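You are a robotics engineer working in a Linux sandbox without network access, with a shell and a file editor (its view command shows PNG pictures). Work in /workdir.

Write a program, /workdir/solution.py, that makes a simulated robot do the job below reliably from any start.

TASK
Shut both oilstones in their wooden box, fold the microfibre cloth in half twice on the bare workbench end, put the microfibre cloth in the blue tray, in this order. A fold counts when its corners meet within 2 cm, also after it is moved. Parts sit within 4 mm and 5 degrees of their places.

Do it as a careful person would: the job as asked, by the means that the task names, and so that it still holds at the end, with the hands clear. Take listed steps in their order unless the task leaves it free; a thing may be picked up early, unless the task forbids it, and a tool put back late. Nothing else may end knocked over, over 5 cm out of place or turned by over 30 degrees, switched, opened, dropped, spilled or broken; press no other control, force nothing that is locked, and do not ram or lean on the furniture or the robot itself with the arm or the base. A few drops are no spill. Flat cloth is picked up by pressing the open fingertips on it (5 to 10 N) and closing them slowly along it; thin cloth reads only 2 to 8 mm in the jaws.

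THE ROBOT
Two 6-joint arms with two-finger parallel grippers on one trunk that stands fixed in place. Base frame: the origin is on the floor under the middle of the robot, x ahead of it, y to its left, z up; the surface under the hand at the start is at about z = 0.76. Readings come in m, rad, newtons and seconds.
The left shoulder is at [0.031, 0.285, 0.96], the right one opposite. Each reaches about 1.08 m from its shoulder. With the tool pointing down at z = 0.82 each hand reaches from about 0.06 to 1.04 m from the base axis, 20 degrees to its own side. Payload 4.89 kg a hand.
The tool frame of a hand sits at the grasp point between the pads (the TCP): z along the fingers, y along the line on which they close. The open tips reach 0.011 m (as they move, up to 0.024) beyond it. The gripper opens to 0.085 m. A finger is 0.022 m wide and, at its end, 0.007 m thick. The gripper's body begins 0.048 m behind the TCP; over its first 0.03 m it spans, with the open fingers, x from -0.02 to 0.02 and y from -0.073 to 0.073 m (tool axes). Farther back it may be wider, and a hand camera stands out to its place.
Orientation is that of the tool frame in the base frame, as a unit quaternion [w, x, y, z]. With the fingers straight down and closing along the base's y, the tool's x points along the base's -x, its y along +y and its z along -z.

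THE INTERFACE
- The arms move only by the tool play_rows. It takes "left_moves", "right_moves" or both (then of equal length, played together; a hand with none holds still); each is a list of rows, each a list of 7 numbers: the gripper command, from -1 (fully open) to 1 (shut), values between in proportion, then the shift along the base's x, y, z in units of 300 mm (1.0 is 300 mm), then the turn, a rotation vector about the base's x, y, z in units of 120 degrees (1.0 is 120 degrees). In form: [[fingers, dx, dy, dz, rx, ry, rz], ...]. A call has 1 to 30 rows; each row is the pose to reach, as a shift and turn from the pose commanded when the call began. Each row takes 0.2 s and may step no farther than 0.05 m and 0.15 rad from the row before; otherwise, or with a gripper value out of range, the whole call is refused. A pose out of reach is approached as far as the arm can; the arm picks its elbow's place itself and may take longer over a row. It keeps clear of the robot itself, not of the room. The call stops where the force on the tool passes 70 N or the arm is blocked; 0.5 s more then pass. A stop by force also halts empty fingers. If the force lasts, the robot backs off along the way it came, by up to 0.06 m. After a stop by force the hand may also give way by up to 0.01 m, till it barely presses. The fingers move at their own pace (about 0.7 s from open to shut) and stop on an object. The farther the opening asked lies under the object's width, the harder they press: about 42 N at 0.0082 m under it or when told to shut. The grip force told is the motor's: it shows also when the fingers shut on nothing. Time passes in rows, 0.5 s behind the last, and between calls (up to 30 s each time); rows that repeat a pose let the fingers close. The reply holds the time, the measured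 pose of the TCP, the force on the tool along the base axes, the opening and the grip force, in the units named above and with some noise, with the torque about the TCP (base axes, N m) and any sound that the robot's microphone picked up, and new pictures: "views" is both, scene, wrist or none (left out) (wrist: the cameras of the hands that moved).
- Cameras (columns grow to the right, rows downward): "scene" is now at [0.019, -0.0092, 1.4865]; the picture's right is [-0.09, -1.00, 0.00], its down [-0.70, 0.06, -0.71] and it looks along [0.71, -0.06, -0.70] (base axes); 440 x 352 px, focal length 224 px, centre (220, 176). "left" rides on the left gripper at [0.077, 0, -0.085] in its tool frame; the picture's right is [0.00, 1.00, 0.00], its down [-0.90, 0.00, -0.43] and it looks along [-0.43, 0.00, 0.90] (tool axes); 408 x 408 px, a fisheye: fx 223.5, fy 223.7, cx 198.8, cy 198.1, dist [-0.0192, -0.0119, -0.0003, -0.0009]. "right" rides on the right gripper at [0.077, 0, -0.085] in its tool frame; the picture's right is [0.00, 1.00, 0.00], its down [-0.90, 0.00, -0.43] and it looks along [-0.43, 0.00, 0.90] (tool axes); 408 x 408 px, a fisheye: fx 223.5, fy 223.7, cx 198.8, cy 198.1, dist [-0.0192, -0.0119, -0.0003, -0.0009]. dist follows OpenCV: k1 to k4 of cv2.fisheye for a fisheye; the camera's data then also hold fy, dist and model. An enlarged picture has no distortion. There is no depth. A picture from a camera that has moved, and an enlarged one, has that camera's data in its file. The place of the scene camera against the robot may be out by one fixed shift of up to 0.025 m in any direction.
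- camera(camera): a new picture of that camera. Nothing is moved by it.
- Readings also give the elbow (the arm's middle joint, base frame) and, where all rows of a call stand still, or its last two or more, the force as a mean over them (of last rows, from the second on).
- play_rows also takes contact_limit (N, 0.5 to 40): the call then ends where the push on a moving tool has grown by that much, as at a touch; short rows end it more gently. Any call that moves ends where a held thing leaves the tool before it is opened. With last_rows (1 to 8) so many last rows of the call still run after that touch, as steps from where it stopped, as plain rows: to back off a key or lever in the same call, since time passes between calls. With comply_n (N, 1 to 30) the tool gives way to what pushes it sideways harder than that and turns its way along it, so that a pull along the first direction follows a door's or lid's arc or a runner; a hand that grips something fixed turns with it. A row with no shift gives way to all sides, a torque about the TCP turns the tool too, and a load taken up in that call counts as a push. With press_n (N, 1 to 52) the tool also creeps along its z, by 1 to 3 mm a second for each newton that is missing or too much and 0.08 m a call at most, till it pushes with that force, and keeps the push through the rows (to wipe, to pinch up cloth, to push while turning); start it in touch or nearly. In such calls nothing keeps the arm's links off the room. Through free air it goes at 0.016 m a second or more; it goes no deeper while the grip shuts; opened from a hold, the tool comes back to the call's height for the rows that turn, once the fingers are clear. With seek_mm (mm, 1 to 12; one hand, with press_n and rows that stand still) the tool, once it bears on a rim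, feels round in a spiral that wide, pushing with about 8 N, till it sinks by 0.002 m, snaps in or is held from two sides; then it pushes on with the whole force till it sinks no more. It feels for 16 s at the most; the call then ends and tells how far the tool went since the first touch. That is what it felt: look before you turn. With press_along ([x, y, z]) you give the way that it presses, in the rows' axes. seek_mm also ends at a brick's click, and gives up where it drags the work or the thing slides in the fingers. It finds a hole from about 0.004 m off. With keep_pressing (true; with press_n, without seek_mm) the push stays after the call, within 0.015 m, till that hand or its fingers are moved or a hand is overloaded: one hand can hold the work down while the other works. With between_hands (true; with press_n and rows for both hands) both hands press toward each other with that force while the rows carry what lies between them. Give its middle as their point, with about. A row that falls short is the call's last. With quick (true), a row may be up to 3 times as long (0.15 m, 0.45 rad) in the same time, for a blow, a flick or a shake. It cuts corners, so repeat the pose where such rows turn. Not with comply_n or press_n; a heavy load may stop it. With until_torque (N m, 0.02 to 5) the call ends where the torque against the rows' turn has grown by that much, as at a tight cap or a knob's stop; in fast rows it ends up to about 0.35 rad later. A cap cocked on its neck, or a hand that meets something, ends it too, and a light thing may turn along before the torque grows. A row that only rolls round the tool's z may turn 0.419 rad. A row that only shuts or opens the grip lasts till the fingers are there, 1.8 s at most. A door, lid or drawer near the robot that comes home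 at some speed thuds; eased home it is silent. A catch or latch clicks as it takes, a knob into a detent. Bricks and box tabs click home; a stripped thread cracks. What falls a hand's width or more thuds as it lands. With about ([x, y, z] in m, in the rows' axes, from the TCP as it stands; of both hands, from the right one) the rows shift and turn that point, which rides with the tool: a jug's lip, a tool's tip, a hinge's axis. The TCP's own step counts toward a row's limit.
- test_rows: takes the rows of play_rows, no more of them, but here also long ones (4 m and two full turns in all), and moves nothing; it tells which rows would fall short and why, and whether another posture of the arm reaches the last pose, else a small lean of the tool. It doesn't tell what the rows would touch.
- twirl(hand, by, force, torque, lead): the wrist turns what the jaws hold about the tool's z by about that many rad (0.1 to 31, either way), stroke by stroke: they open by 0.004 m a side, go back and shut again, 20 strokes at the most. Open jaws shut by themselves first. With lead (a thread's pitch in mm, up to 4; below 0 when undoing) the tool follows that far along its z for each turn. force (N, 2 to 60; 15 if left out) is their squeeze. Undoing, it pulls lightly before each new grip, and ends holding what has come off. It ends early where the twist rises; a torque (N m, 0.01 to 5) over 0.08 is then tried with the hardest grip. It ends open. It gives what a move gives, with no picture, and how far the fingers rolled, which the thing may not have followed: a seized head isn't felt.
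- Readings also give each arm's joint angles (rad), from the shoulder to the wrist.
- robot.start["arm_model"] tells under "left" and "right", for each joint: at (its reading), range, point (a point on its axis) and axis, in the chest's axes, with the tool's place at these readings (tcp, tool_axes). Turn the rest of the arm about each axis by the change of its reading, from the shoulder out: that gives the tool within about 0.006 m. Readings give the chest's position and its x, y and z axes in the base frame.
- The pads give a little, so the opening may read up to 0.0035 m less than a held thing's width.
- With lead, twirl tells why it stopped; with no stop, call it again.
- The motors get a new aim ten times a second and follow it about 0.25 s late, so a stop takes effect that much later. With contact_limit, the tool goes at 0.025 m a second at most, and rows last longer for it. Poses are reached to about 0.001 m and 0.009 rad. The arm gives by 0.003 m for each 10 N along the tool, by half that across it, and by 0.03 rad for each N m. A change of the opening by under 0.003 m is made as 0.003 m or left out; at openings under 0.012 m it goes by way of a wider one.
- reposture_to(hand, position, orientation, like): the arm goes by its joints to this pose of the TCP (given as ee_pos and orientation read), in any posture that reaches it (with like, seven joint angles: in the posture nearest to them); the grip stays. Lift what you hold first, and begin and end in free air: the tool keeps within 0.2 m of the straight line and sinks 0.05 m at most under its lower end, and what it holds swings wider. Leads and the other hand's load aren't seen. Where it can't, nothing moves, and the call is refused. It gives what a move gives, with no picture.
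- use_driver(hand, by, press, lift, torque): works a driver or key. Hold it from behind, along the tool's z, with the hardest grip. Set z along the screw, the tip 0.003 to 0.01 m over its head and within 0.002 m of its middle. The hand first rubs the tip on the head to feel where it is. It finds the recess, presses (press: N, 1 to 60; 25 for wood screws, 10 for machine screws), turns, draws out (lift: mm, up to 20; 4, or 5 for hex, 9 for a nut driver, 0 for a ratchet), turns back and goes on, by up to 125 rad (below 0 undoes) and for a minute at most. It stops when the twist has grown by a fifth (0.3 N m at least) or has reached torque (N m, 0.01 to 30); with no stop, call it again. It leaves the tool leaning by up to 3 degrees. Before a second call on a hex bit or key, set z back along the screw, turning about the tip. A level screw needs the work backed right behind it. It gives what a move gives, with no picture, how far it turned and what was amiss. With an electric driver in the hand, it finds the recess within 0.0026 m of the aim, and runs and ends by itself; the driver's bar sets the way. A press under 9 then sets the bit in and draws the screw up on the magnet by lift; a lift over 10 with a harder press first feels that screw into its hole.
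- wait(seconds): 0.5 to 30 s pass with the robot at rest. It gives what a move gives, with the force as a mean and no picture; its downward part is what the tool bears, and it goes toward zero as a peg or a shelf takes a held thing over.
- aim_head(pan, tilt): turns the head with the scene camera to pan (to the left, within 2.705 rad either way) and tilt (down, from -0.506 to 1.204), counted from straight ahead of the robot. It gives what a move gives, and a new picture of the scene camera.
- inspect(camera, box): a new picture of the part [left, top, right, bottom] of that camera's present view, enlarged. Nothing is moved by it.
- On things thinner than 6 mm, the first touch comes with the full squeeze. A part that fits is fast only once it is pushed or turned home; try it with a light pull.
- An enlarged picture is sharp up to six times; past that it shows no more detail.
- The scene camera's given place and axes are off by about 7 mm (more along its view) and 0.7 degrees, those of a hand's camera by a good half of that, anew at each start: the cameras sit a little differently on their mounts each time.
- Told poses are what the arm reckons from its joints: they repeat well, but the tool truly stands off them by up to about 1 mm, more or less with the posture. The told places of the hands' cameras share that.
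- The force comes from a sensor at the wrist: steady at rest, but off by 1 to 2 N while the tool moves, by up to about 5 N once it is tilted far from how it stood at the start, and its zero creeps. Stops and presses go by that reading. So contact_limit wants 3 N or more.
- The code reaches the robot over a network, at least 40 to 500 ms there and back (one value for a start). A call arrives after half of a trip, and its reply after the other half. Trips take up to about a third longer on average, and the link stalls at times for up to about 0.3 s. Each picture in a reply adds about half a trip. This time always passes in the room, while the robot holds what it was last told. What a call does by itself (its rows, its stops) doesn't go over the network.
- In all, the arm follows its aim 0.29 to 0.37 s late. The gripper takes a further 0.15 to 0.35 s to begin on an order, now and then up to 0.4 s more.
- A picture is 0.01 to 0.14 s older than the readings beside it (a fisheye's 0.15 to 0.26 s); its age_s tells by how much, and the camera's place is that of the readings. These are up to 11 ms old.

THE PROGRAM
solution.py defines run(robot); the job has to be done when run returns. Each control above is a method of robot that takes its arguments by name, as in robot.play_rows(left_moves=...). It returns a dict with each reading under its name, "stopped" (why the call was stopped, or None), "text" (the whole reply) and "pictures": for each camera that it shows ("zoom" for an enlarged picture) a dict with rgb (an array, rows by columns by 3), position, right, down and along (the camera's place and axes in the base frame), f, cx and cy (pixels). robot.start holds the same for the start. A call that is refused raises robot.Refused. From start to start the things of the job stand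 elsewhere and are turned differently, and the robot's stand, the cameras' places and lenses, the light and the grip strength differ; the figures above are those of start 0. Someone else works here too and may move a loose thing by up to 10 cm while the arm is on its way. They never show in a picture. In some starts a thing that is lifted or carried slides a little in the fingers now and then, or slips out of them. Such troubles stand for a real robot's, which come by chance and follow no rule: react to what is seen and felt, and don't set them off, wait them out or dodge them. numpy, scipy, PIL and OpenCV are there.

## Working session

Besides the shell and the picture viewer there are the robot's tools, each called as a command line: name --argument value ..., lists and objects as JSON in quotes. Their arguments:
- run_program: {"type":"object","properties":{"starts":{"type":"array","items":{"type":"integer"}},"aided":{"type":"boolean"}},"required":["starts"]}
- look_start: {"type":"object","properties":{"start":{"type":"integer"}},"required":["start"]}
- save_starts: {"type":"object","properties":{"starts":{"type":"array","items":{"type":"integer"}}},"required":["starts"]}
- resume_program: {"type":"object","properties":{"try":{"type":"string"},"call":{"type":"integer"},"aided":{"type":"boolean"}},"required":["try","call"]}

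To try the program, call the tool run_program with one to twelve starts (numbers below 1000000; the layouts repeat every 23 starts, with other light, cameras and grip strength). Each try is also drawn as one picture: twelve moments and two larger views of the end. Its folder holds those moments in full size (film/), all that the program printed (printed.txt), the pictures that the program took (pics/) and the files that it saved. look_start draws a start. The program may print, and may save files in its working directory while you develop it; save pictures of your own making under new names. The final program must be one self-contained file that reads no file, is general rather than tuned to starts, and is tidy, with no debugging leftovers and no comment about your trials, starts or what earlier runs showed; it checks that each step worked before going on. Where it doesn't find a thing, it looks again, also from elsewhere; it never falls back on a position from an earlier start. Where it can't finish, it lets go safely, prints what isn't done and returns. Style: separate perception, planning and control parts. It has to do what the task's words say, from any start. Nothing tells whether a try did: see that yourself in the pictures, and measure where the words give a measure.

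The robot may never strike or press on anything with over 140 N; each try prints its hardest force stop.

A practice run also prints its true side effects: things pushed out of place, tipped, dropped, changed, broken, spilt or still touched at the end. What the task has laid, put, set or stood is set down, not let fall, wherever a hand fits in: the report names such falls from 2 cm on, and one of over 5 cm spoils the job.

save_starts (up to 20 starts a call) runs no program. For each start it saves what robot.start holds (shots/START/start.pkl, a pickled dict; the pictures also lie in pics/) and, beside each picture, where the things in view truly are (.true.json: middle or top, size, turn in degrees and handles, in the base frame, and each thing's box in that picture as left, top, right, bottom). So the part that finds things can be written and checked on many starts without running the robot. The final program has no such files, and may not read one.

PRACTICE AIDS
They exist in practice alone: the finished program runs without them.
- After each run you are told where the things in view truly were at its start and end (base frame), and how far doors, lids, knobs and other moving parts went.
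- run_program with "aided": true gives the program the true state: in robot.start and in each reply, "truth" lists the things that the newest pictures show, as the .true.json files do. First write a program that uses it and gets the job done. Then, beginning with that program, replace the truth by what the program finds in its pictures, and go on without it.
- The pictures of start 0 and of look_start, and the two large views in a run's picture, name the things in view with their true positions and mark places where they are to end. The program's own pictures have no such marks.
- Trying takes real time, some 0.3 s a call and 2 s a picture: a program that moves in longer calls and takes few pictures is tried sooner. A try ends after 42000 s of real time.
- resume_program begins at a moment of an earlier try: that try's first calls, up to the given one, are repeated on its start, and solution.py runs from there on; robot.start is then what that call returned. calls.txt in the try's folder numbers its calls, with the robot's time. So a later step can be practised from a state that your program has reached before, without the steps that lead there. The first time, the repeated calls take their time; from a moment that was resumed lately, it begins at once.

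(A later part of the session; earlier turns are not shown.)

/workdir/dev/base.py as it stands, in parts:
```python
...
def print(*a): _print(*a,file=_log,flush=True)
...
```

```bash
cd /workdir && wc -l src/*.py && cat src/a_head.py src/h_cloth.py
```

```text
  162 src/a_head.py
  109 src/b_view.py
   75 src/c_calib.py
  153 src/d1_parts.py
   66 src/d2_cloth.py
  111 src/e1_plan.py
   96 src/e2_plan_cloth.py
  116 src/f_control.py
  288 src/g_job.py
  168 src/h_cloth.py
 1344 total
"""Shut both oilstones in their box, fold the cloth twice and lay it in the tray.

Units are metres and radians, in the robot's base frame. Poses are 4x4 matrices.
The file has four parts: geometry, perception, planning and control, then the job.
"""
from contextlib import suppress
from dataclasses import dataclass
from functools import partial
from itertools import combinations, product

import cv2
import numpy as np
from scipy import ndimage
from scipy.optimize import least_squares
from scipy.spatial.distance import pdist
from scipy.spatial.transform import Rotation

HANDS = ("left", "right")
SIDE = {"left": 1.0, "right": -1.0}
UP = np.array([0.0, 0.0, 1.0])
OPEN = 0.085
CAMERA = (0.077, 0.0, 0.085)    # how far a hand's camera is behind and above its TCP

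BENCH = 0.76
TRAY_FLOOR = BENCH + 0.004
TRAY_RIM = BENCH + 0.020
STACK = 0.032                   # the height of the box with the stones in it
CARRY_HEIGHT = BENCH + 0.047
DROP = 0.019                    # how high over its seat a part is before it is lowered by feel
GATHERED = 0.016                # how far a pinch draws the cloth toward the pinched edge
WHITE = 252.0                   # the level at which the cameras saturate


@dataclass(frozen=True)
class Part:
    """A thing of known size. Its frame is in the middle of its underside, x along its length."""
    name: str
    size: tuple
    tint: tuple                     # red over green and green over blue, in logarithms, against the bench
    evidence: float = 0.0           # the share of its edges that must show before it counts as seen
    mistakable: float = 0.0         # the turn that leaves it looking much the same
    bevel: float = 0.0009
    pockets: tuple = ()             # (middle, length, width, height of the floor) of each pocket in its top
    seat: tuple = (0.0, 0.0, 0.0)   # where it belongs, in the frame of the box
    grip_depth: float = 0.0         # how far the fingertips reach below its top


CLOTH = Part("microfibre cloth", (0.323, 0.323, 0.003), (-0.175, -0.255))
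HALVED = Part("cloth folded once", (0.162, 0.326, 0.011), CLOTH.tint)
QUARTERED = Part("cloth folded twice", (0.166, 0.166, 0.018), CLOTH.tint)
TRAY = Part("blue tray", (0.232, 0.232, 0.020), (-0.43, -0.50), 0.65, bevel=0.002)
BOX = Part("wooden box", (0.156, 0.054, 0.018), (0.22, 0.35), 0.56, np.pi,
           pockets=((-0.030, 0.082, 0.042, 0.008), (0.045, 0.052, 0.042, 0.008)))
LONG_STONE = Part("long oilstone", (0.080, 0.040, 0.024), (0.45, 0.28), 0.64,
                  bevel=0.002, seat=(-0.030, 0.0, 0.008), grip_depth=0.012)
SHORT_STONE = Part("short oilstone", (0.050, 0.040, 0.024), (-0.125, -0.145), 0.60, np.pi / 2,
                   bevel=0.002, seat=(0.045, 0.0, 0.008), grip_depth=0.012)
LID = Part("wooden lid", (0.156, 0.054, 0.023), (0.23, 0.34), 0.62, seat=(0.0, 0.0, 0.018), grip_depth=0.017)


class Trouble(Exception):
    """A step did not work out."""


# ================================================================ geometry

def unit(vector):
    return np.asarray(vector, float) / np.linalg.norm(vector)


def direction(yaw):
    return np.array([np.cos(yaw), np.sin(yaw), 0.0])


def bearing(vector):
    return np.arctan2(vector[1], vector[0])


def nearest_angle(angle, reference, period):
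    """The angle, give or take whole periods, that lies nearest to the reference."""
    return reference + (angle - reference + period / 2) % period - period / 2


def transform(shift=(0, 0, 0), turn=(0, 0, 0)):
    pose = np.eye(4)
    pose[:3, :3] = Rotation.from_rotvec(turn).as_matrix()
    pose[:3, 3] = shift
    return pose


def flat_pose(position, yaw):
    return transform(position, yaw * UP)


def yaw_of(pose):
    return bearing(pose[:3, 0])


def tilt_of(pose):
    return np.arccos(min(abs(pose[2, 2]), 1.0))


def apply(pose, points):
    return np.asarray(points, float) @ pose[:3, :3].T + pose[:3, 3]


def shifted(pose, shift):
    return transform(shift) @ pose


def turned(pose, turn, about):
    """The pose, turned by a rotation vector about a point."""
    return transform(about, turn) @ transform(-np.asarray(about)) @ pose


def both_ways(pose):
    return pose, pose @ transform(turn=np.pi * UP)


def turned_like(pose, other):
    """The pose, or the same one end for end, whichever points more like another."""
    return max(both_ways(pose), key=lambda way: way[:3, 0] @ other[:3, 0])


def seat_in(box, part):
    return box @ transform(part.seat)


def corners_of(part, pose):
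    """The corners of a part's top, anticlockwise from the near left one."""
    return apply(pose, np.array([[-0.5, 0.5, 1], [-0.5, -0.5, 1], [0.5, -0.5, 1], [0.5, 0.5, 1]]) * part.size)


def pose_of(corners):
    """The pose on the bench of a rectangle, from its corners."""
    ahead, left = corners[2:].sum(0) - corners[:2].sum(0), corners[::3].sum(0) - corners[1:3].sum(0)
    return flat_pose((*corners.mean(0)[:2], BENCH), bearing(ahead + np.cross(left, UP)))


def overlaps(part, pose, point, margin=0.0):
    """Whether a point lies over a part, seen from above."""
    return bool((abs(apply(np.linalg.inv(pose), point)[:2]) < np.array(part.size[:2]) / 2 + margin).all())


def tool_pose(position, yaw, tilt=(0.0, 0.0)):
    """Fingers down, closing across the yaw, the camera behind; then tilted about x and y."""
    return transform(position, (*tilt, 0.0)) @ transform(turn=yaw * UP) @ np.diag([-1.0, 1.0, -1.0, 1.0])


def tool_coordinates(pose):
    """The inverse of tool_pose: x, y, z, yaw and the two tilts."""
    axis = np.cross(-UP, pose[:3, 2])
    tilt = axis * tilt_of(pose) / max(np.linalg.norm(axis), 1e-9)
    upright = transform(turn=-tilt) @ pose
    return np.array([*pose[:3, 3], bearing(-upright[:3, 0]), *tilt[:2]])


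def fingertip(opening):
    """How far the fingertips reach beyond the TCP."""
    return float(np.interp(opening, [0.02, 0.04, 0.054, 0.07, OPEN], [0.0238, 0.0223, 0.0198, 0.0159, 0.0107]))


class Folding:
    """Both hands fold the cloth, and the right one tows it into the tray."""

    def __init__(self, rig, bench):
        self.rig, self.bench = rig, bench
        self.front = None       # how near to the robot the bench is known to reach

    def fold_twice(self):
        """Fold the cloth in half, looking before and after each fold, till it lies folded twice."""
        rig, bench = self.rig, self.bench
        rig.park("right")
        bench.calibrate("left")
        shape, corners = bench.outline("left", CLOTH)
        self.front = min(corners[:, 0].min(), corners_of(TRAY, bench.poses[TRAY])[:, 0].min())
        for _ in range(8):
            fold, shapes = FOLDS[shape], [shape]
            if self.take_edge(fold, corners):
                shapes.append(fold.result)
                corners = corners - GATHERED * direction(yaw_of(pose_of(corners)) + fold.way)
                try:
                    self.lay_over(fold, self.draw_back(corners) if shape is CLOTH else corners)
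                except Trouble:
                    log('TROUBLE cloth lost')
                    rig.stand_down()
            rig.park("right")
            shape, corners = bench.outline("left", *shapes)
            if shape is QUARTERED:
                rig.park("left")
                return
        raise Trouble("the cloth does not stay in the fingers")

    def put_away(self):
        """Tow the folded cloth, looking before and after, till it lies in the tray."""
        bench = self.bench
        bench.locate(BOX)
        for _ in range(5):
            bench.locate(TRAY, 0.28)
            _, corners = bench.outline("right", QUARTERED)
            log('in tray', r(apply(np.linalg.inv(bench.poses[TRAY]), corners)[:, :2]))
            if overlaps(TRAY, bench.poses[TRAY], corners.mean(0), -QUARTERED.size[0] / 2):
                return
            self.tow(corners)
        raise Trouble("the cloth does not come to lie in the tray")

    def holds(self, hand):
        return self.rig.width(hand) > 0.0015

    def sight(self, hand, corners, index, within, evidence=0.25):
        """Where a hand's camera shows a corner of the cloth, if that is near where it should be; else None."""
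        corner = cloth_corner(self.rig.look(hand), corners, index, evidence)
        log('  sight', hand, index, None if corner is None else (r(corner[:2]), r((corner - corners[index])[:2]), 'ERR', corner_error(corner)), edge_scores())
        return corner if corner is not None and np.linalg.norm(corner - corners[index]) < within else None

    def pinch(self, poses, corners, landmarks, opening):
        """Set open fingers down astride an edge of the cloth and pinch it up. True if all hands hold it.

        Each hand first makes sure, by its landmark among the corners, that the cloth is still there."""
        rig, hands = self.rig, list(poses)
        rig.move_together({hand: [shifted(poses[hand], (corners[0, 2] - BENCH + 0.013) * UP)] for hand in hands},
                          opening, settle=1)
        for hand in hands:
            rig.feel(hand, shifted(poses[hand], -0.007 * UP), 3.5)
            log('  touch', hand, r(rig.tool(hand)[2, 3] - fingertip(opening) - BENCH))
        if all(self.sight(hand, corners, landmarks[hand], 0.02, 0.12) is not None for hand in hands):
            rig.pinch(hands)
            log('  pinched', [r(rig.width(hand)) for hand in hands])
            if all(map(self.holds, hands)):
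                return True
        log('TROUBLE no pinch')
        rig.withdraw(hands, opening)
        return False

    def carry(self, paths):
        """Carry the cloth along paths, by hand. True if all hands got there with it."""
        stopped = self.rig.play({hand: [(self.rig.arms[hand].within(pose, spare=0.002), 0.0) for pose in path]
                                 for hand, path in paths.items()})
        log('  carried', [r(self.rig.width(hand)) for hand in paths])
        return not stopped and all(map(self.holds, paths))

    def take_edge(self, fold, corners):
        """Look closely at the edge that is to go over, and pinch it up. True if that worked."""
        yaw = yaw_of(pose_of(corners))
        self.rig.travel({grip.hand: fold_pose(fold, grip, yaw, corners[grip.corner], 0.012, 0.07) for grip in fold.grips}, OPEN)
        seen = {grip: self.sight(grip.hand, corners, grip.corner, 0.015) for grip in fold.grips}
        if any(corner is None for corner in seen.values()):
            return False
        poses = {grip.hand: fold_pose(fold, grip, yaw, (corner + corners[grip.corner]) / 2, 0.014, 0.0)
                 for grip, corner in seen.items()}
        return self.pinch(poses, corners, {grip.hand: grip.corner for grip in fold.grips}, 0.04)

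    def draw_back(self, corners):
        """Draw the open cloth toward the robot, clear of what stands behind it. Gives its corners."""
        aims = self.rig.aims
        pull = -np.clip(0.13 + corners[:, 0].min() - self.front, 0.0, 0.18) * pose_of(corners)[:3, 0]
        if not self.carry({hand: route([aims[hand], shifted(aims[hand], 0.01 * UP), shifted(aims[hand], pull + 0.015 * UP)], 0.015)
                           for hand in HANDS}):
            raise Trouble("the cloth was lost or held up on its way")
        return corners + pull

    def lay_over(self, fold, corners):
        """Carry the pinched edge over to the opposite one, aiming anew on the way, and let go."""
        rig, yaw = self.rig, yaw_of(pose_of(corners))
        starts, aside = dict(rig.aims), fold.aside * direction(yaw + fold.way + np.pi / 2)
        targets = {grip: corners[grip.target] for grip in fold.grips}

        def paths(part):
            return {grip.hand: arch(starts[grip.hand], fold_pose(fold, grip, yaw, at + aside, -fold.short, fold.release))[part]
                    for grip, at in targets.items()}

        if self.carry(paths(slice(14))):
            for grip in fold.grips:
                seen = self.sight(grip.hand, corners, grip.target, 0.03)
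                targets[grip] = targets[grip] if seen is None else seen
            if self.carry(paths(slice(14, None))):
                self.stroke_out([grip.hand for grip in fold.grips], direction(yaw + fold.way))
                self.bench.poses[CLOTH] = shifted(pose_of(corners), CLOTH.size[0] / 4 * direction(yaw + fold.way))
                return
        raise Trouble("the cloth was lost or held up on its way")

    def stroke_out(self, hands, way):
        """Let go of a fold, and pass the fingers low over its edge, which the pinch may have left standing."""
        rig, strokes = self.rig, (0.008 * UP, 0.008 * UP + 0.045 * way, 0.08 * UP + 0.055 * way)
        rig.set_jaws(hands, 0.04)
        rig.move_together({hand: [shifted(rig.aims[hand], stroke) for stroke in strokes] for hand in hands}, step=0.014)

    def tow(self, corners):
        """Pinch the folded cloth by the edge that faces the tray, and draw it along the bench and over the rim."""
        rig, bench, arm = self.rig, self.bench, self.rig.arms["right"]
        cloth, tray = pose_of(corners), bench.poses[TRAY]
        heading = nearest_angle(yaw_of(cloth), bearing((tray - cloth)[:3, 3]), np.pi / 2)
        edge = np.argsort(corners @ direction(heading))[2:]
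        point = corners[edge].mean(0) - 0.018 * direction(heading)
        yaw = nearest_angle(heading + np.pi / 2, arm.outward(point), np.pi)
        grip = arm.within(scoop_pose(point, yaw, heading), spare=0.002)
        landmark = min(edge, key=lambda end: corners[end] @ direction(yaw))
        middles, headings = plan_tow(cloth[:3, 3], heading, tray, bench.poses[BOX], self.front)
        rig.travel({"right": arm.within(shifted(grip, 0.07 * UP))}, OPEN)
        if self.pinch({"right": grip}, corners, {"right": landmark}, 0.056):
            self.carry({"right": tow_poses(rig.aims["right"], middles, headings)})
            rig.withdraw(["right"], 0.05, 0.08)
            yaw = yaw_of(cloth) + tool_coordinates(rig.aims["right"])[3] - yaw
            bench.poses[CLOTH] = flat_pose(rig.aims["right"][:3, 3] - 0.052 * direction(headings[-1]), yaw)


def run(robot):
    """Do the job step by step; where a step cannot be done, let go and tell what is left."""
    rig = Rig(robot)
    bench = Workbench(rig)
    packing, folding = Packing(rig, bench), Folding(rig, bench)
    steps = [("find the things", bench.survey),
             ("put the long oilstone in the box", partial(packing.pack, LONG_STONE)),
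             ("put the short oilstone in the box", partial(packing.pack, SHORT_STONE)),
             ("shut the box", partial(packing.pack, LID)),
             ("fold the cloth twice", folding.fold_twice),
             ("put the cloth in the tray", folding.put_away)]
    try:
        while steps:
            steps[0][1]()
            log('STEP', steps[0][0], robot.n, rig.reading['time_s'])
            del steps[0]
    except Trouble as trouble:
        print(f"Stopped: {trouble}.")
        log('TROUBLE stopped', trouble)
    finally:
        print(f"Not done: {'; '.join(name for name, _ in steps)}." if steps else "All done.")
        log('FAILED' if steps else 'DONE', rig.reading['time_s'])
        with suppress(Trouble):
            rig.stand_down()
```

```bash
cd /workdir && cat dev/final.py dev/full.py dev/devlog.py dev/sum.sh; ls runs | tail -5
```

```text
# builds the clean solution.py from src
import glob, re
src = ''.join(open(f).read() for f in sorted(glob.glob('/workdir/src/*.py')))
src = '\n'.join(l for l in src.split('\n') if not l.strip().startswith('log(') and 'EDGE_SCORES' not in l)
src = re.sub(r'\n{4,}', '\n\n\n', src).rstrip() + '\n'
open('/workdir/solution.py', 'w').write(src)
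_run = run
def run(robot): dev_run(robot, _run)


import os as _os, re as _re, pickle as _pickle, time as _time
_log = open('log.txt', 'a')
def log(*a):
    print(*a, file=_log, flush=True)
START = int((_re.findall(r'start(\d+)', _os.getcwd()) or [0])[-1])
TRUTH = {}
SHOTS = []
def note(rep):
    for t in rep.get('truth') or []: TRUTH[t['name']] = t
class Spy:
    def __init__(s, robot):
        s._r = robot; s.start = robot.start; s.Refused = robot.Refused; note(robot.start); s.n = 0
    def __getattr__(s, name):
        f = getattr(s._r, name)
        def call(**kw):
            rep = f(**kw); note(rep); s.n += 1; s.last = rep
            if rep.get('stopped') and 'changed by as much' not in rep['stopped']: log('  STOP', s.n, rep['stopped'][:200])
            for line in rep['text'].split('\n'):
                if 'joints allow' in line or line.startswith('taken'): continue
                if ':' not in line[:45] or any(w in line for w in ('sound', 'heard', 'short', 'thud')):
                    if 'changed by as much' not in line: log('  TEXT', s.n, line[:200])
            return rep
        return call
def true_pose(part):
    t = TRUTH[part.name]
    return flat_pose([t['centre'][0], t['centre'][1], t['centre'][2] - part.size[2] / 2], np.radians(t['yaw']))
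def r(x, k=1000): return np.round(np.asarray(x) * k, 1).tolist()
def terr(part, pose):
    if part.name not in TRUTH: return None
    t = true_pose(part)
    return r((pose - t)[:3, 3]), r(nearest_angle(yaw_of(pose) - yaw_of(t), 0, {BOX: 2 * np.pi, TRAY: np.pi / 2}.get(part, np.pi)), 57.3), TRUTH[part.name].get('tilt')
def trel(part):
    if part.name not in TRUTH or BOX.name not in TRUTH: return None
    e = np.linalg.inv(seat_in(true_pose(BOX), part)) @ true_pose(part)
    return r(e[:3, 3]), r(nearest_angle(yaw_of(e), 0, np.pi), 57.3), TRUTH[part.name].get('tilt')
_look = Rig.look
def _spy_look(self, camera):
    v = _look(self, camera)
    SHOTS.append(dict(n=self.robot.n, cam=camera, picture=v.picture, mount=np.array(v.calibration.mount), wood=np.array(v.calibration.wood), blocks=v.blocks, truth=dict(TRUTH), tool=self.tool(camera) if camera in HANDS else None))
    log(f'[{self.robot.n} {camera} t={self.reading["time_s"]}]')
    return v
Rig.look = _spy_look
def dev_run(robot, body):
    import traceback
    try: body(Spy(robot))
    except Exception as e: log('EXCEPTION', traceback.format_exc()); print('EXCEPTION', repr(e))
    _pickle.dump(SHOTS, open('shots.pkl', 'wb'))
def edge_scores():
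    out = list(EDGE_SCORES); EDGE_SCORES.clear(); return 'scores', (min(out), max(out)) if out else None
def corner_error(at):
    if CLOTH.name not in TRUTH: return None
    e = (at - np.array(TRUTH[CLOTH.name]['own_corners']))[:, :2]
    return [r(x) for x in e if np.linalg.norm(x) < 0.03]
def cloth_truth():
    if CLOTH.name not in TRUTH: return None
    K = np.array(TRUTH[CLOTH.name]['own_corners'])
    return 'TRUE', np.round((K - (0, 0, BENCH)) * 1000).astype(int).tolist(), [int(1000 * np.linalg.norm((K[i] - K[j])[:2])) for i, j in ((0, 3), (1, 2), (0, 1), (3, 2), (0, 2), (1, 3))]
#!/bin/bash
# troubles and fold results of a run
for d in /workdir/runs/$1_start*; do echo "== $(basename $d) $(grep -h DONE $d/log.txt)"
grep -E "TROUBLE|EXCEPTION|STOP|TEXT|MISS| None" $d/log.txt | grep -v "TRUE None" | grep -v "ERR None" | cut -c1-${2:-150}
grep outline $d/log.txt | sed -E 's/outline (cloth )?//; s/\(\[\[.*sides., //; s/\(.scores., //; s/\(.TRUE., \[\[.*\]\], / /' ; done
028_start59
029_start27
030_start27
031_start65
032_start27
```

```bash
cd /workdir && cat src/*.py dev/devlog.py dev/full.py > solution.py; python -c "import solution"; rm -f log.txt; python -c "
for s in (83,85,80,70,90,69,72,74,76,78,87,88): print(s, s%23)"
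```

```text
83 14
85 16
80 11
70 1
90 21
69 0
72 3
74 5
76 7
78 9
87 18
88 19
```

run_program --starts '[83,85,80,70,90,69,72,74,76,78,87,88]' --aided true

```text
start 83: the program ran to its end; ended at 273 s after 132 calls; force stops 0; side effects: none; picture: runs/033_start83/film.png
truly, at the start (base frame, m): wooden box middle [0.924, -0.156, 0.769], turned 7.0 degrees; long oilstone middle [0.963, -0.408, 0.776], turned 95.0 degrees; short oilstone middle [0.955, -0.306, 0.776], turned 95.0 degrees; wooden lid middle [0.86, -0.369, 0.775], turned 91.0 degrees; microfibre cloth middle [0.771, 0.129, 0.763], its own corners [[0.597, 0.29, 0.763], [0.612, -0.034, 0.764], [0.935, -0.025, 0.763], [0.92, 0.298, 0.765]], 100% lying open; bare workbench end top [0.76, -0.09, 0.76], turned -90.0 degrees; hone tray top [0.91, -0.361, 0.764], turned 93.0 degrees
truly, at the end (base frame, m): wooden box middle [0.924, -0.156, 0.769], turned 7.0 degrees; wooden lid middle [0.925, -0.155, 0.789], turned 7.0 degrees; microfibre cloth middle [0.909, -0.365, 0.777], its own corners [[0.839, -0.276, 0.773], [0.837, -0.276, 0.779], [0.847, -0.276, 0.789], [0.841, -0.284, 0.768]], 26% lying open; bare workbench end top [0.76, -0.09, 0.76], turned -90.0 degrees; hone tray top [0.91, -0.361, 0.764], turned 93.0 degrees
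truly, parts that move: charger clip jaw turns from 0 (shut) to 22 (open) degrees: -0 at the start, -0 to -0 on the way, -0 at the end
All done.

start 85: the program ran to its end; ended at 294 s after 142 calls; force stops 0; side effects: none; picture: runs/033_start85/film.png
truly, at the start (base frame, m): wooden box middle [0.935, -0.193, 0.769], turned -68.0 degrees; long oilstone middle [0.944, -0.471, 0.776], turned 93.0 degrees; short oilstone middle [0.94, -0.368, 0.776], turned 93.0 degrees; wooden lid middle [0.843, -0.428, 0.775], turned 89.0 degrees; microfibre cloth middle [0.796, 0.084, 0.763], its own corners [[0.617, 0.239, 0.763], [0.642, -0.084, 0.764], [0.965, -0.064, 0.763], [0.939, 0.257, 0.765]], 100% lying open; bare workbench end top [0.81, -0.14, 0.76], turned -90.0 degrees; hone tray top [0.893, -0.422, 0.764], turned 91.0 degrees; blue tray middle [0.893, -0.422, 0.77], turned 91.0 degrees
truly, at the end (base frame, m): wooden box middle [0.935, -0.193, 0.769], turned -68.0 degrees; wooden lid middle [0.936, -0.193, 0.789], turned 112.0 degrees; microfibre cloth middle [0.894, -0.429, 0.777], its own corners [[0.833, -0.336, 0.775], [0.829, -0.336, 0.781], [0.836, -0.335, 0.788], [0.839, -0.339, 0.768]], 27% lying open; bare workbench end top [0.81, -0.14, 0.76], turned -90.0 degrees; hone tray top [0.893, -0.422, 0.764], turned 91.0 degrees
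truly, parts that move: charger clip jaw turns from 0 (shut) to 22 (open) degrees: -0 at the start, -0 to -0 on the way, -0 at the end
All done.

start 80: the program ran to its end; ended at 303 s after 130 calls; force stops 0; side effects: none; picture: runs/033_start80/film.png
truly, at the start (base frame, m): wooden box middle [0.913, -0.071, 0.769], turned -75.0 degrees; long oilstone middle [0.664, -0.268, 0.776], turned -87.0 degrees; short oilstone middle [0.668, -0.371, 0.776], turned -87.0 degrees; wooden lid middle [0.765, -0.311, 0.775], turned -91.0 degrees; microfibre cloth middle [0.817, 0.199, 0.763], its own corners [[0.643, 0.36, 0.763], [0.658, 0.037, 0.764], [0.981, 0.045, 0.763], [0.966, 0.367, 0.765]], 100% lying open; bare workbench end top [0.76, -0.04, 0.76], turned -90.0 degrees; hone tray top [0.715, -0.317, 0.764], turned -89.0 degrees; blue tray middle [0.715, -0.317, 0.77], turned -89.0 degrees
truly, at the end (base frame, m): wooden box middle [0.913, -0.071, 0.769], turned -75.0 degrees; wooden lid middle [0.912, -0.071, 0.789], turned -75.0 degrees; microfibre cloth middle [0.709, -0.321, 0.777], its own corners [[0.787, -0.24, 0.773], [0.79, -0.239, 0.783], [0.791, -0.248, 0.789], [0.783, -0.247, 0.768]], 26% lying open; bare workbench end top [0.76, -0.04, 0.76], turned -90.0 degrees; hone tray top [0.715, -0.317, 0.764], turned -89.0 degrees; blue tray middle [0.715, -0.317, 0.77], turned -89.0 degrees
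truly, parts that move: charger clip jaw turns from 0 (shut) to 22 (open) degrees: -0 at the start, -0 to -0 on the way, -0 at the end
All done.

start 70: the program ran to its end; ended at 266 s after 138 calls; force stops 0; side effects: none; picture: runs/033_start70/film.png
truly, at the start (base frame, m): wooden box middle [0.862, -0.157, 0.769], turned -32.0 degrees; long oilstone middle [0.715, -0.328, 0.776], turned -176.0 degrees; short oilstone middle [0.612, -0.335, 0.776], turned -176.0 degrees; wooden lid middle [0.674, -0.43, 0.775], turned -180.0 degrees; microfibre cloth middle [0.752, 0.061, 0.763], its own corners [[0.606, 0.246, 0.763], [0.571, -0.076, 0.764], [0.887, -0.117, 0.766], [0.926, 0.204, 0.765]], 100% lying open; bare workbench end top [0.71, -0.14, 0.76], turned -90.0 degrees; hone tray top [0.667, -0.38, 0.764], turned -178.0 degrees; blue tray middle [0.667, -0.38, 0.77], turned -178.0 degrees; charger clip jaw middle [0.81, 0.32, 0.772], turned to -0.0 degrees (shut 0.0, open 22.0); charger clip middle [0.811, 0.317, 0.766], turned -80.0 degrees
truly, at the end (base frame, m): wooden box middle [0.862, -0.157, 0.769], turned -32.0 degrees; wooden lid middle [0.862, -0.157, 0.789], turned 149.0 degrees; microfibre cloth middle [0.661, -0.382, 0.777], its own corners [[0.736, -0.297, 0.773], [0.732, -0.295, 0.78], [0.734, -0.301, 0.788], [0.734, -0.303, 0.768]], 27% lying open; bare workbench end top [0.71, -0.14, 0.76], turned -90.0 degrees; hone tray top [0.667, -0.38, 0.764], turned -178.0 degrees; blue tray middle [0.667, -0.38, 0.77], turned -178.0 degrees; charger lead middle [0.782, 0.433, 0.786]; charger clip jaw middle [0.81, 0.32, 0.772], turned to -0.0 degrees (shut 0.0, open 22.0); old water pump middle [0.715, 0.611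, 0.84], turned -90.0 degrees; charger clip middle [0.811, 0.317, 0.766], turned -80.0 degrees
truly, parts that move: charger clip jaw turns from 0 (shut) to 22 (open) degrees: -0 at the start, -0 to -0 on the way, -0 at the end
All done.

start 90: the program ran to its end; ended at 317 s after 134 calls; force stops 0; side effects: none; picture: runs/033_start90/film.png
truly, at the start (base frame, m): wooden box middle [0.884, -0.08, 0.769], turned -21.0 degrees; long oilstone middle [0.69, -0.259, 0.776], turned -83.0 degrees; short oilstone middle [0.701, -0.361, 0.776], turned -83.0 degrees; wooden lid middle [0.794, -0.295, 0.775], turned -87.0 degrees; microfibre cloth middle [0.755, 0.179, 0.763], its own corners [[0.591, 0.35, 0.763], [0.586, 0.026, 0.764], [0.909, 0.015, 0.763], [0.914, 0.338, 0.765]], 100% lying open; bare workbench end top [0.76, -0.04, 0.76], turned -90.0 degrees; hone tray top [0.745, -0.304, 0.764], turned -85.0 degrees; blue tray middle [0.745, -0.304, 0.77], turned -85.0 degrees
truly, at the end (base frame, m): wooden box middle [0.884, -0.079, 0.769], turned -21.0 degrees; wooden lid middle [0.885, -0.08, 0.789], turned 159.0 degrees; microfibre cloth middle [0.74, -0.308, 0.777], its own corners [[0.801, -0.214, 0.775], [0.801, -0.212, 0.782], [0.804, -0.221, 0.789], [0.801, -0.219, 0.768]], 27% lying open; bare workbench end top [0.76, -0.04, 0.76], turned -90.0 degrees; hone tray top [0.745, -0.304, 0.764], turned -85.0 degrees; blue tray middle [0.745, -0.304, 0.77], turned -85.0 degrees
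truly, parts that move: charger clip jaw turns from 0 (shut) to 22 (open) degrees: -0 at the start, -0 to -0 on the way, -0 at the end
All done.

start 69: the program ran to its end; ended at 288 s after 132 calls; force stops 0; side effects: none; picture: runs/033_start69/film.png
truly, at the start (base frame, m): wooden box middle [0.885, -0.12, 0.769], turned 80.0 degrees; long oilstone middle [0.643, -0.265, 0.776], turned -89.0 degrees; short oilstone middle [0.644, -0.368, 0.776], turned -89.0 degrees; wooden lid middle [0.743, -0.311, 0.775], turned -93.0 degrees; microfibre cloth middle [0.773, 0.162, 0.763], its own corners [[0.605, 0.329, 0.763], [0.608, 0.005, 0.764], [0.931, 0.003, 0.763], [0.927, 0.325, 0.765]], 100% lying open; bare workbench end top [0.71, -0.04, 0.76], turned -90.0 degrees; hone tray top [0.693, -0.316, 0.764], turned -91.0 degrees; blue tray middle [0.693, -0.316, 0.77], turned -91.0 degrees; charger clip jaw middle [0.81, 0.42, 0.772], turned to -0.0 degrees (shut 0.0, open 22.0); charger clip middle [0.811, 0.417, 0.766], turned -80.0 degrees
truly, at the end (base frame, m): wooden box middle [0.887, -0.12, 0.769], turned 80.0 degrees; wooden lid middle [0.887, -0.12, 0.789], turned -99.0 degrees; microfibre cloth middle [0.689, -0.315, 0.777], its own corners [[0.77, -0.235, 0.777], [0.768, -0.237, 0.782], [0.77, -0.245, 0.789], [0.77, -0.24, 0.768]], 27% lying open; bare workbench end top [0.71, -0.04, 0.76], turned -90.0 degrees; hone tray top [0.693, -0.316, 0.764], turned -91.0 degrees; blue tray middle [0.693, -0.316, 0.77], turned -91.0 degrees; charger clip jaw middle [0.81, 0.42, 0.772], turned to -0.0 degrees (shut 0.0, open 22.0); charger clip middle [0.811, 0.417, 0.766], turned -80.0 degrees; charger lead middle [0.782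, 0.533, 0.786]
truly, parts that move: charger clip jaw turns from 0 (shut) to 22 (open) degrees: -0 at the start, -0 to -0 on the way, -0 at the end
All done.

start 72: the program ran to its end; ended at 310 s after 143 calls; force stops 0; side effects: none; picture: runs/033_start72/film.png
truly, at the start (base frame, m): wooden box middle [0.828, -0.281, 0.769], turned -92.0 degrees; long oilstone middle [0.664, -0.276, 0.776], turned 171.0 degrees; short oilstone middle [0.563, -0.259, 0.776], turned 171.0 degrees; wooden lid middle [0.601, -0.366, 0.775], turned 167.0 degrees; microfibre cloth middle [0.664, 0.077, 0.763], its own corners [[0.493, 0.241, 0.763], [0.502, -0.082, 0.764], [0.825, -0.08, 0.763], [0.816, 0.243, 0.765]], 100% lying open; bare workbench end top [0.66, -0.09, 0.76], turned -90.0 degrees; hone tray top [0.606, -0.316, 0.764], turned 169.0 degrees; blue tray middle [0.606, -0.316, 0.77], turned 169.0 degrees; charger clip jaw middle [0.76, 0.369, 0.772], turned to -0.0 degrees (shut 0.0, open 22.0); charger clip middle [0.761, 0.367, 0.766], turned -80.0 degrees
truly, at the end (base frame, m): wooden box middle [0.829, -0.279, 0.769], turned -92.0 degrees; wooden lid middle [0.83, -0.279, 0.789], turned -91.0 degrees; microfibre cloth middle [0.602, -0.317, 0.777], its own corners [[0.696, -0.259, 0.777], [0.695, -0.253, 0.783], [0.694, -0.261, 0.789], [0.698, -0.26, 0.769]], 27% lying open; bare workbench end top [0.66, -0.09, 0.76], turned -90.0 degrees; hone tray top [0.606, -0.316, 0.764], turned 169.0 degrees; blue tray middle [0.606, -0.316, 0.77], turned 169.0 degrees; charger clip jaw middle [0.76, 0.369, 0.772], turned to -0.0 degrees (shut 0.0, open 22.0); charger lead middle [0.732, 0.483, 0.786]; charger clip middle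 [0.761, 0.367, 0.766], turned -80.0 degrees; old water pump middle [0.665, 0.661, 0.84], turned -90.0 degrees; old battery charger middle [0.848, 0.474, 0.827], turned -80.0 degrees
truly, parts that move: charger clip jaw turns from 0 (shut) to 22 (open) degrees: -0 at the start, -0 to -0 on the way, -0 at the end
All done.

start 74: the program ran to its end; ended at 291 s after 132 calls; force stops 0; side effects: none; picture: runs/033_start74/film.png
truly, at the start (base frame, m): wooden box middle [0.873, -0.029, 0.769], turned -7.0 degrees; long oilstone middle [0.6, -0.264, 0.776], turned -91.0 degrees; short oilstone middle [0.597, -0.367, 0.776], turned -91.0 degrees; wooden lid middle [0.698, -0.314, 0.775], turned -95.0 degrees; microfibre cloth middle [0.727, 0.191, 0.763], its own corners [[0.556, 0.355, 0.763], [0.565, 0.031, 0.764], [0.888, 0.034, 0.763], [0.879, 0.357, 0.765]], 100% lying open; bare workbench end top [0.71, -0.04, 0.76], turned -90.0 degrees; hone tray top [0.648, -0.317, 0.764], turned -93.0 degrees; blue tray middle [0.648, -0.317, 0.77], turned -93.0 degrees
truly, at the end (base frame, m): wooden box middle [0.873, -0.029, 0.769], turned -7.0 degrees; wooden lid middle [0.873, -0.028, 0.789], turned 173.0 degrees; microfibre cloth middle [0.641, -0.32, 0.777], its own corners [[0.726, -0.246, 0.773], [0.721, -0.241, 0.779], [0.724, -0.247, 0.787], [0.724, -0.25, 0.768]], 26% lying open; bare workbench end top [0.71, -0.04, 0.76], turned -90.0 degrees; hone tray top [0.648, -0.317, 0.764], turned -93.0 degrees; blue tray middle [0.648, -0.317, 0.77], turned -93.0 degrees; charger clip jaw middle [0.81, 0.419, 0.772], turned to -0.0 degrees (shut 0.0, open 22.0); charger clip middle [0.811, 0.417, 0.766], turned -80.0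 degrees; charger lead middle [0.782, 0.533, 0.786]
truly, parts that move: charger clip jaw turns from 0 (shut) to 22 (open) degrees: -0 at the start, -0 to -0 on the way, -0 at the end
All done.

start 76: the program ran to its end; ended at 308 s after 130 calls; force stops 0; side effects: none; picture: runs/033_start76/film.png
truly, at the start (base frame, m): wooden box middle [0.938, -0.178, 0.769], turned -102.0 degrees; long oilstone middle [0.658, -0.265, 0.776], turned -88.0 degrees; short oilstone middle [0.66, -0.368, 0.776], turned -88.0 degrees; wooden lid middle [0.758, -0.31, 0.775], turned -92.0 degrees; microfibre cloth middle [0.837, 0.182, 0.763], its own corners [[0.659, 0.338, 0.763], [0.682, 0.016, 0.764], [1.005, 0.032, 0.763], [0.982, 0.354, 0.765]], 100% lying open; bare workbench end top [0.76, -0.04, 0.76], turned -90.0 degrees; hone tray top [0.708, -0.315, 0.764], turned -90.0 degrees; blue tray middle [0.708, -0.315, 0.77], turned -90.0 degrees
truly, at the end (base frame, m): wooden box middle [0.938, -0.178, 0.769], turned -102.0 degrees; wooden lid middle [0.938, -0.178, 0.789], turned -102.0 degrees; microfibre cloth middle [0.705, -0.315, 0.777], its own corners [[0.788, -0.236, 0.774], [0.786, -0.238, 0.78], [0.787, -0.248, 0.787], [0.785, -0.24, 0.768]], 26% lying open; bare workbench end top [0.76, -0.04, 0.76], turned -90.0 degrees; hone tray top [0.708, -0.315, 0.764], turned -90.0 degrees; blue tray middle [0.708, -0.315, 0.77], turned -90.0 degrees
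truly, parts that move: charger clip jaw turns from 0 (shut) to 22 (open) degrees: -0 at the start, -0 to -0 on the way, -0 at the end
All done.

start 78: the program ran to its end; ended at 293 s after 136 calls; force stops 0; side effects: none; picture: runs/033_start78/film.png
truly, at the start (base frame, m): wooden box middle [0.888, -0.106, 0.769], turned 10.0 degrees; long oilstone middle [0.651, -0.276, 0.776], turned -88.0 degrees; short oilstone middle [0.654, -0.379, 0.776], turned -88.0 degrees; wooden lid middle [0.751, -0.32, 0.775], turned -92.0 degrees; microfibre cloth middle [0.825, 0.169, 0.763], its own corners [[0.667, 0.345, 0.763], [0.651, 0.022, 0.764], [0.974, 0.0, 0.763], [0.989, 0.323, 0.765]], 100% lying open; bare workbench end top [0.76, -0.04, 0.76], turned -90.0 degrees; hone tray top [0.701, -0.326, 0.764], turned -90.0 degrees; blue tray middle [0.701, -0.326, 0.77], turned -90.0 degrees; charger clip jaw middle [0.86, 0.42, 0.772], turned to -0.0 degrees (shut 0.0, open 22.0); charger clip middle [0.861, 0.417, 0.766], turned -80.0 degrees
truly, at the end (base frame, m): wooden box middle [0.888, -0.106, 0.769], turned 10.0 degrees; wooden lid middle [0.889, -0.105, 0.789], turned -170.0 degrees; microfibre cloth middle [0.695, -0.329, 0.777], its own corners [[0.768, -0.239, 0.775], [0.762, -0.241, 0.78], [0.765, -0.248, 0.787], [0.767, -0.244, 0.768]], 26% lying open; bare workbench end top [0.76, -0.04, 0.76], turned -90.0 degrees; hone tray top [0.701, -0.326, 0.764], turned -90.0 degrees; blue tray middle [0.701, -0.326, 0.77], turned -90.0 degrees
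truly, parts that move: charger clip jaw turns from 0 (shut) to 22 (open) degrees: -0 at the start, -0 to -0 on the way, -0 at the end
All done.

start 87: the program ran to its end; ended at 260 s after 134 calls; force stops 0; side effects: none; picture: runs/033_start87/film.png
truly, at the start (base frame, m): wooden box middle [0.917, -0.09, 0.769], turned -66.0 degrees; long oilstone middle [0.594, -0.373, 0.776], turned 6.0 degrees; short oilstone middle [0.696, -0.363, 0.776], turned 6.0 degrees; wooden lid middle [0.631, -0.269, 0.775], turned 2.0 degrees; microfibre cloth middle [0.76, 0.159, 0.763], its own corners [[0.551, 0.269, 0.763], [0.649, -0.039, 0.764], [0.958, 0.053, 0.763], [0.86, 0.36, 0.765]], 100% lying open; bare workbench end top [0.71, -0.04, 0.76], turned -90.0 degrees; hone tray top [0.64, -0.319, 0.764], turned 4.0 degrees; blue tray middle [0.64, -0.319, 0.77], turned 4.0 degrees; charger clip jaw middle [0.81, 0.419, 0.772], turned to -0.0 degrees (shut 0.0, open 22.0); charger clip middle [0.811, 0.417, 0.766], turned -80.0 degrees
truly, at the end (base frame, m): wooden box middle [0.917, -0.091, 0.769], turned -66.0 degrees; wooden lid middle [0.918, -0.092, 0.789], turned -66.0 degrees; microfibre cloth middle [0.636, -0.322, 0.777], its own corners [[0.711, -0.239, 0.772], [0.709, -0.235, 0.779], [0.712, -0.246, 0.788], [0.708, -0.242, 0.767]], 27% lying open; bare workbench end top [0.71, -0.04, 0.76], turned -90.0 degrees; hone tray top [0.64, -0.319, 0.764], turned 4.0 degrees; blue tray middle [0.64, -0.319, 0.77], turned 4.0 degrees; charger clip jaw middle [0.81, 0.419, 0.772], turned to -0.0 degrees (shut 0.0, open 22.0); charger clip middle [0.811, 0.417, 0.766], turned -80.0 degrees; charger lead middle [0.782, 0.533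, 0.786]
truly, parts that move: charger clip jaw turns from 0 (shut) to 22 (open) degrees: -0 at the start, -0 to -0 on the way, -0 at the end
All done.

start 88: the program ran to its end; ended at 309 s after 144 calls; force stops 0; side effects: none; picture: runs/033_start88/film.png
truly, at the start (base frame, m): wooden box middle [0.934, -0.26, 0.769], turned 37.0 degrees; long oilstone middle [0.644, -0.32, 0.776], turned -87.0 degrees; short oilstone middle [0.647, -0.423, 0.776], turned -87.0 degrees; wooden lid middle [0.745, -0.364, 0.775], turned -91.0 degrees; microfibre cloth middle [0.782, 0.094, 0.763], its own corners [[0.627, 0.272, 0.763], [0.607, -0.051, 0.764], [0.929, -0.076, 0.763], [0.949, 0.246, 0.765]], 100% lying open; bare workbench end top [0.76, -0.09, 0.76], turned -90.0 degrees; hone tray top [0.695, -0.37, 0.764], turned -89.0 degrees; blue tray middle [0.695, -0.37, 0.77], turned -89.0 degrees
truly, at the end (base frame, m): wooden box middle [0.933, -0.26, 0.769], turned 37.0 degrees; wooden lid middle [0.933, -0.259, 0.789], turned -143.0 degrees; microfibre cloth middle [0.689, -0.372, 0.777], its own corners [[0.767, -0.295, 0.773], [0.767, -0.29, 0.779], [0.768, -0.293, 0.788], [0.765, -0.3, 0.767]], 26% lying open; bare workbench end top [0.76, -0.09, 0.76], turned -90.0 degrees; hone tray top [0.695, -0.37, 0.764], turned -89.0 degrees; blue tray middle [0.695, -0.37, 0.77], turned -89.0 degrees
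truly, parts that move: charger clip jaw turns from 0 (shut) to 22 (open) degrees: -0 at the start, -0 to -0 on the way, -0 at the end
All done.
```

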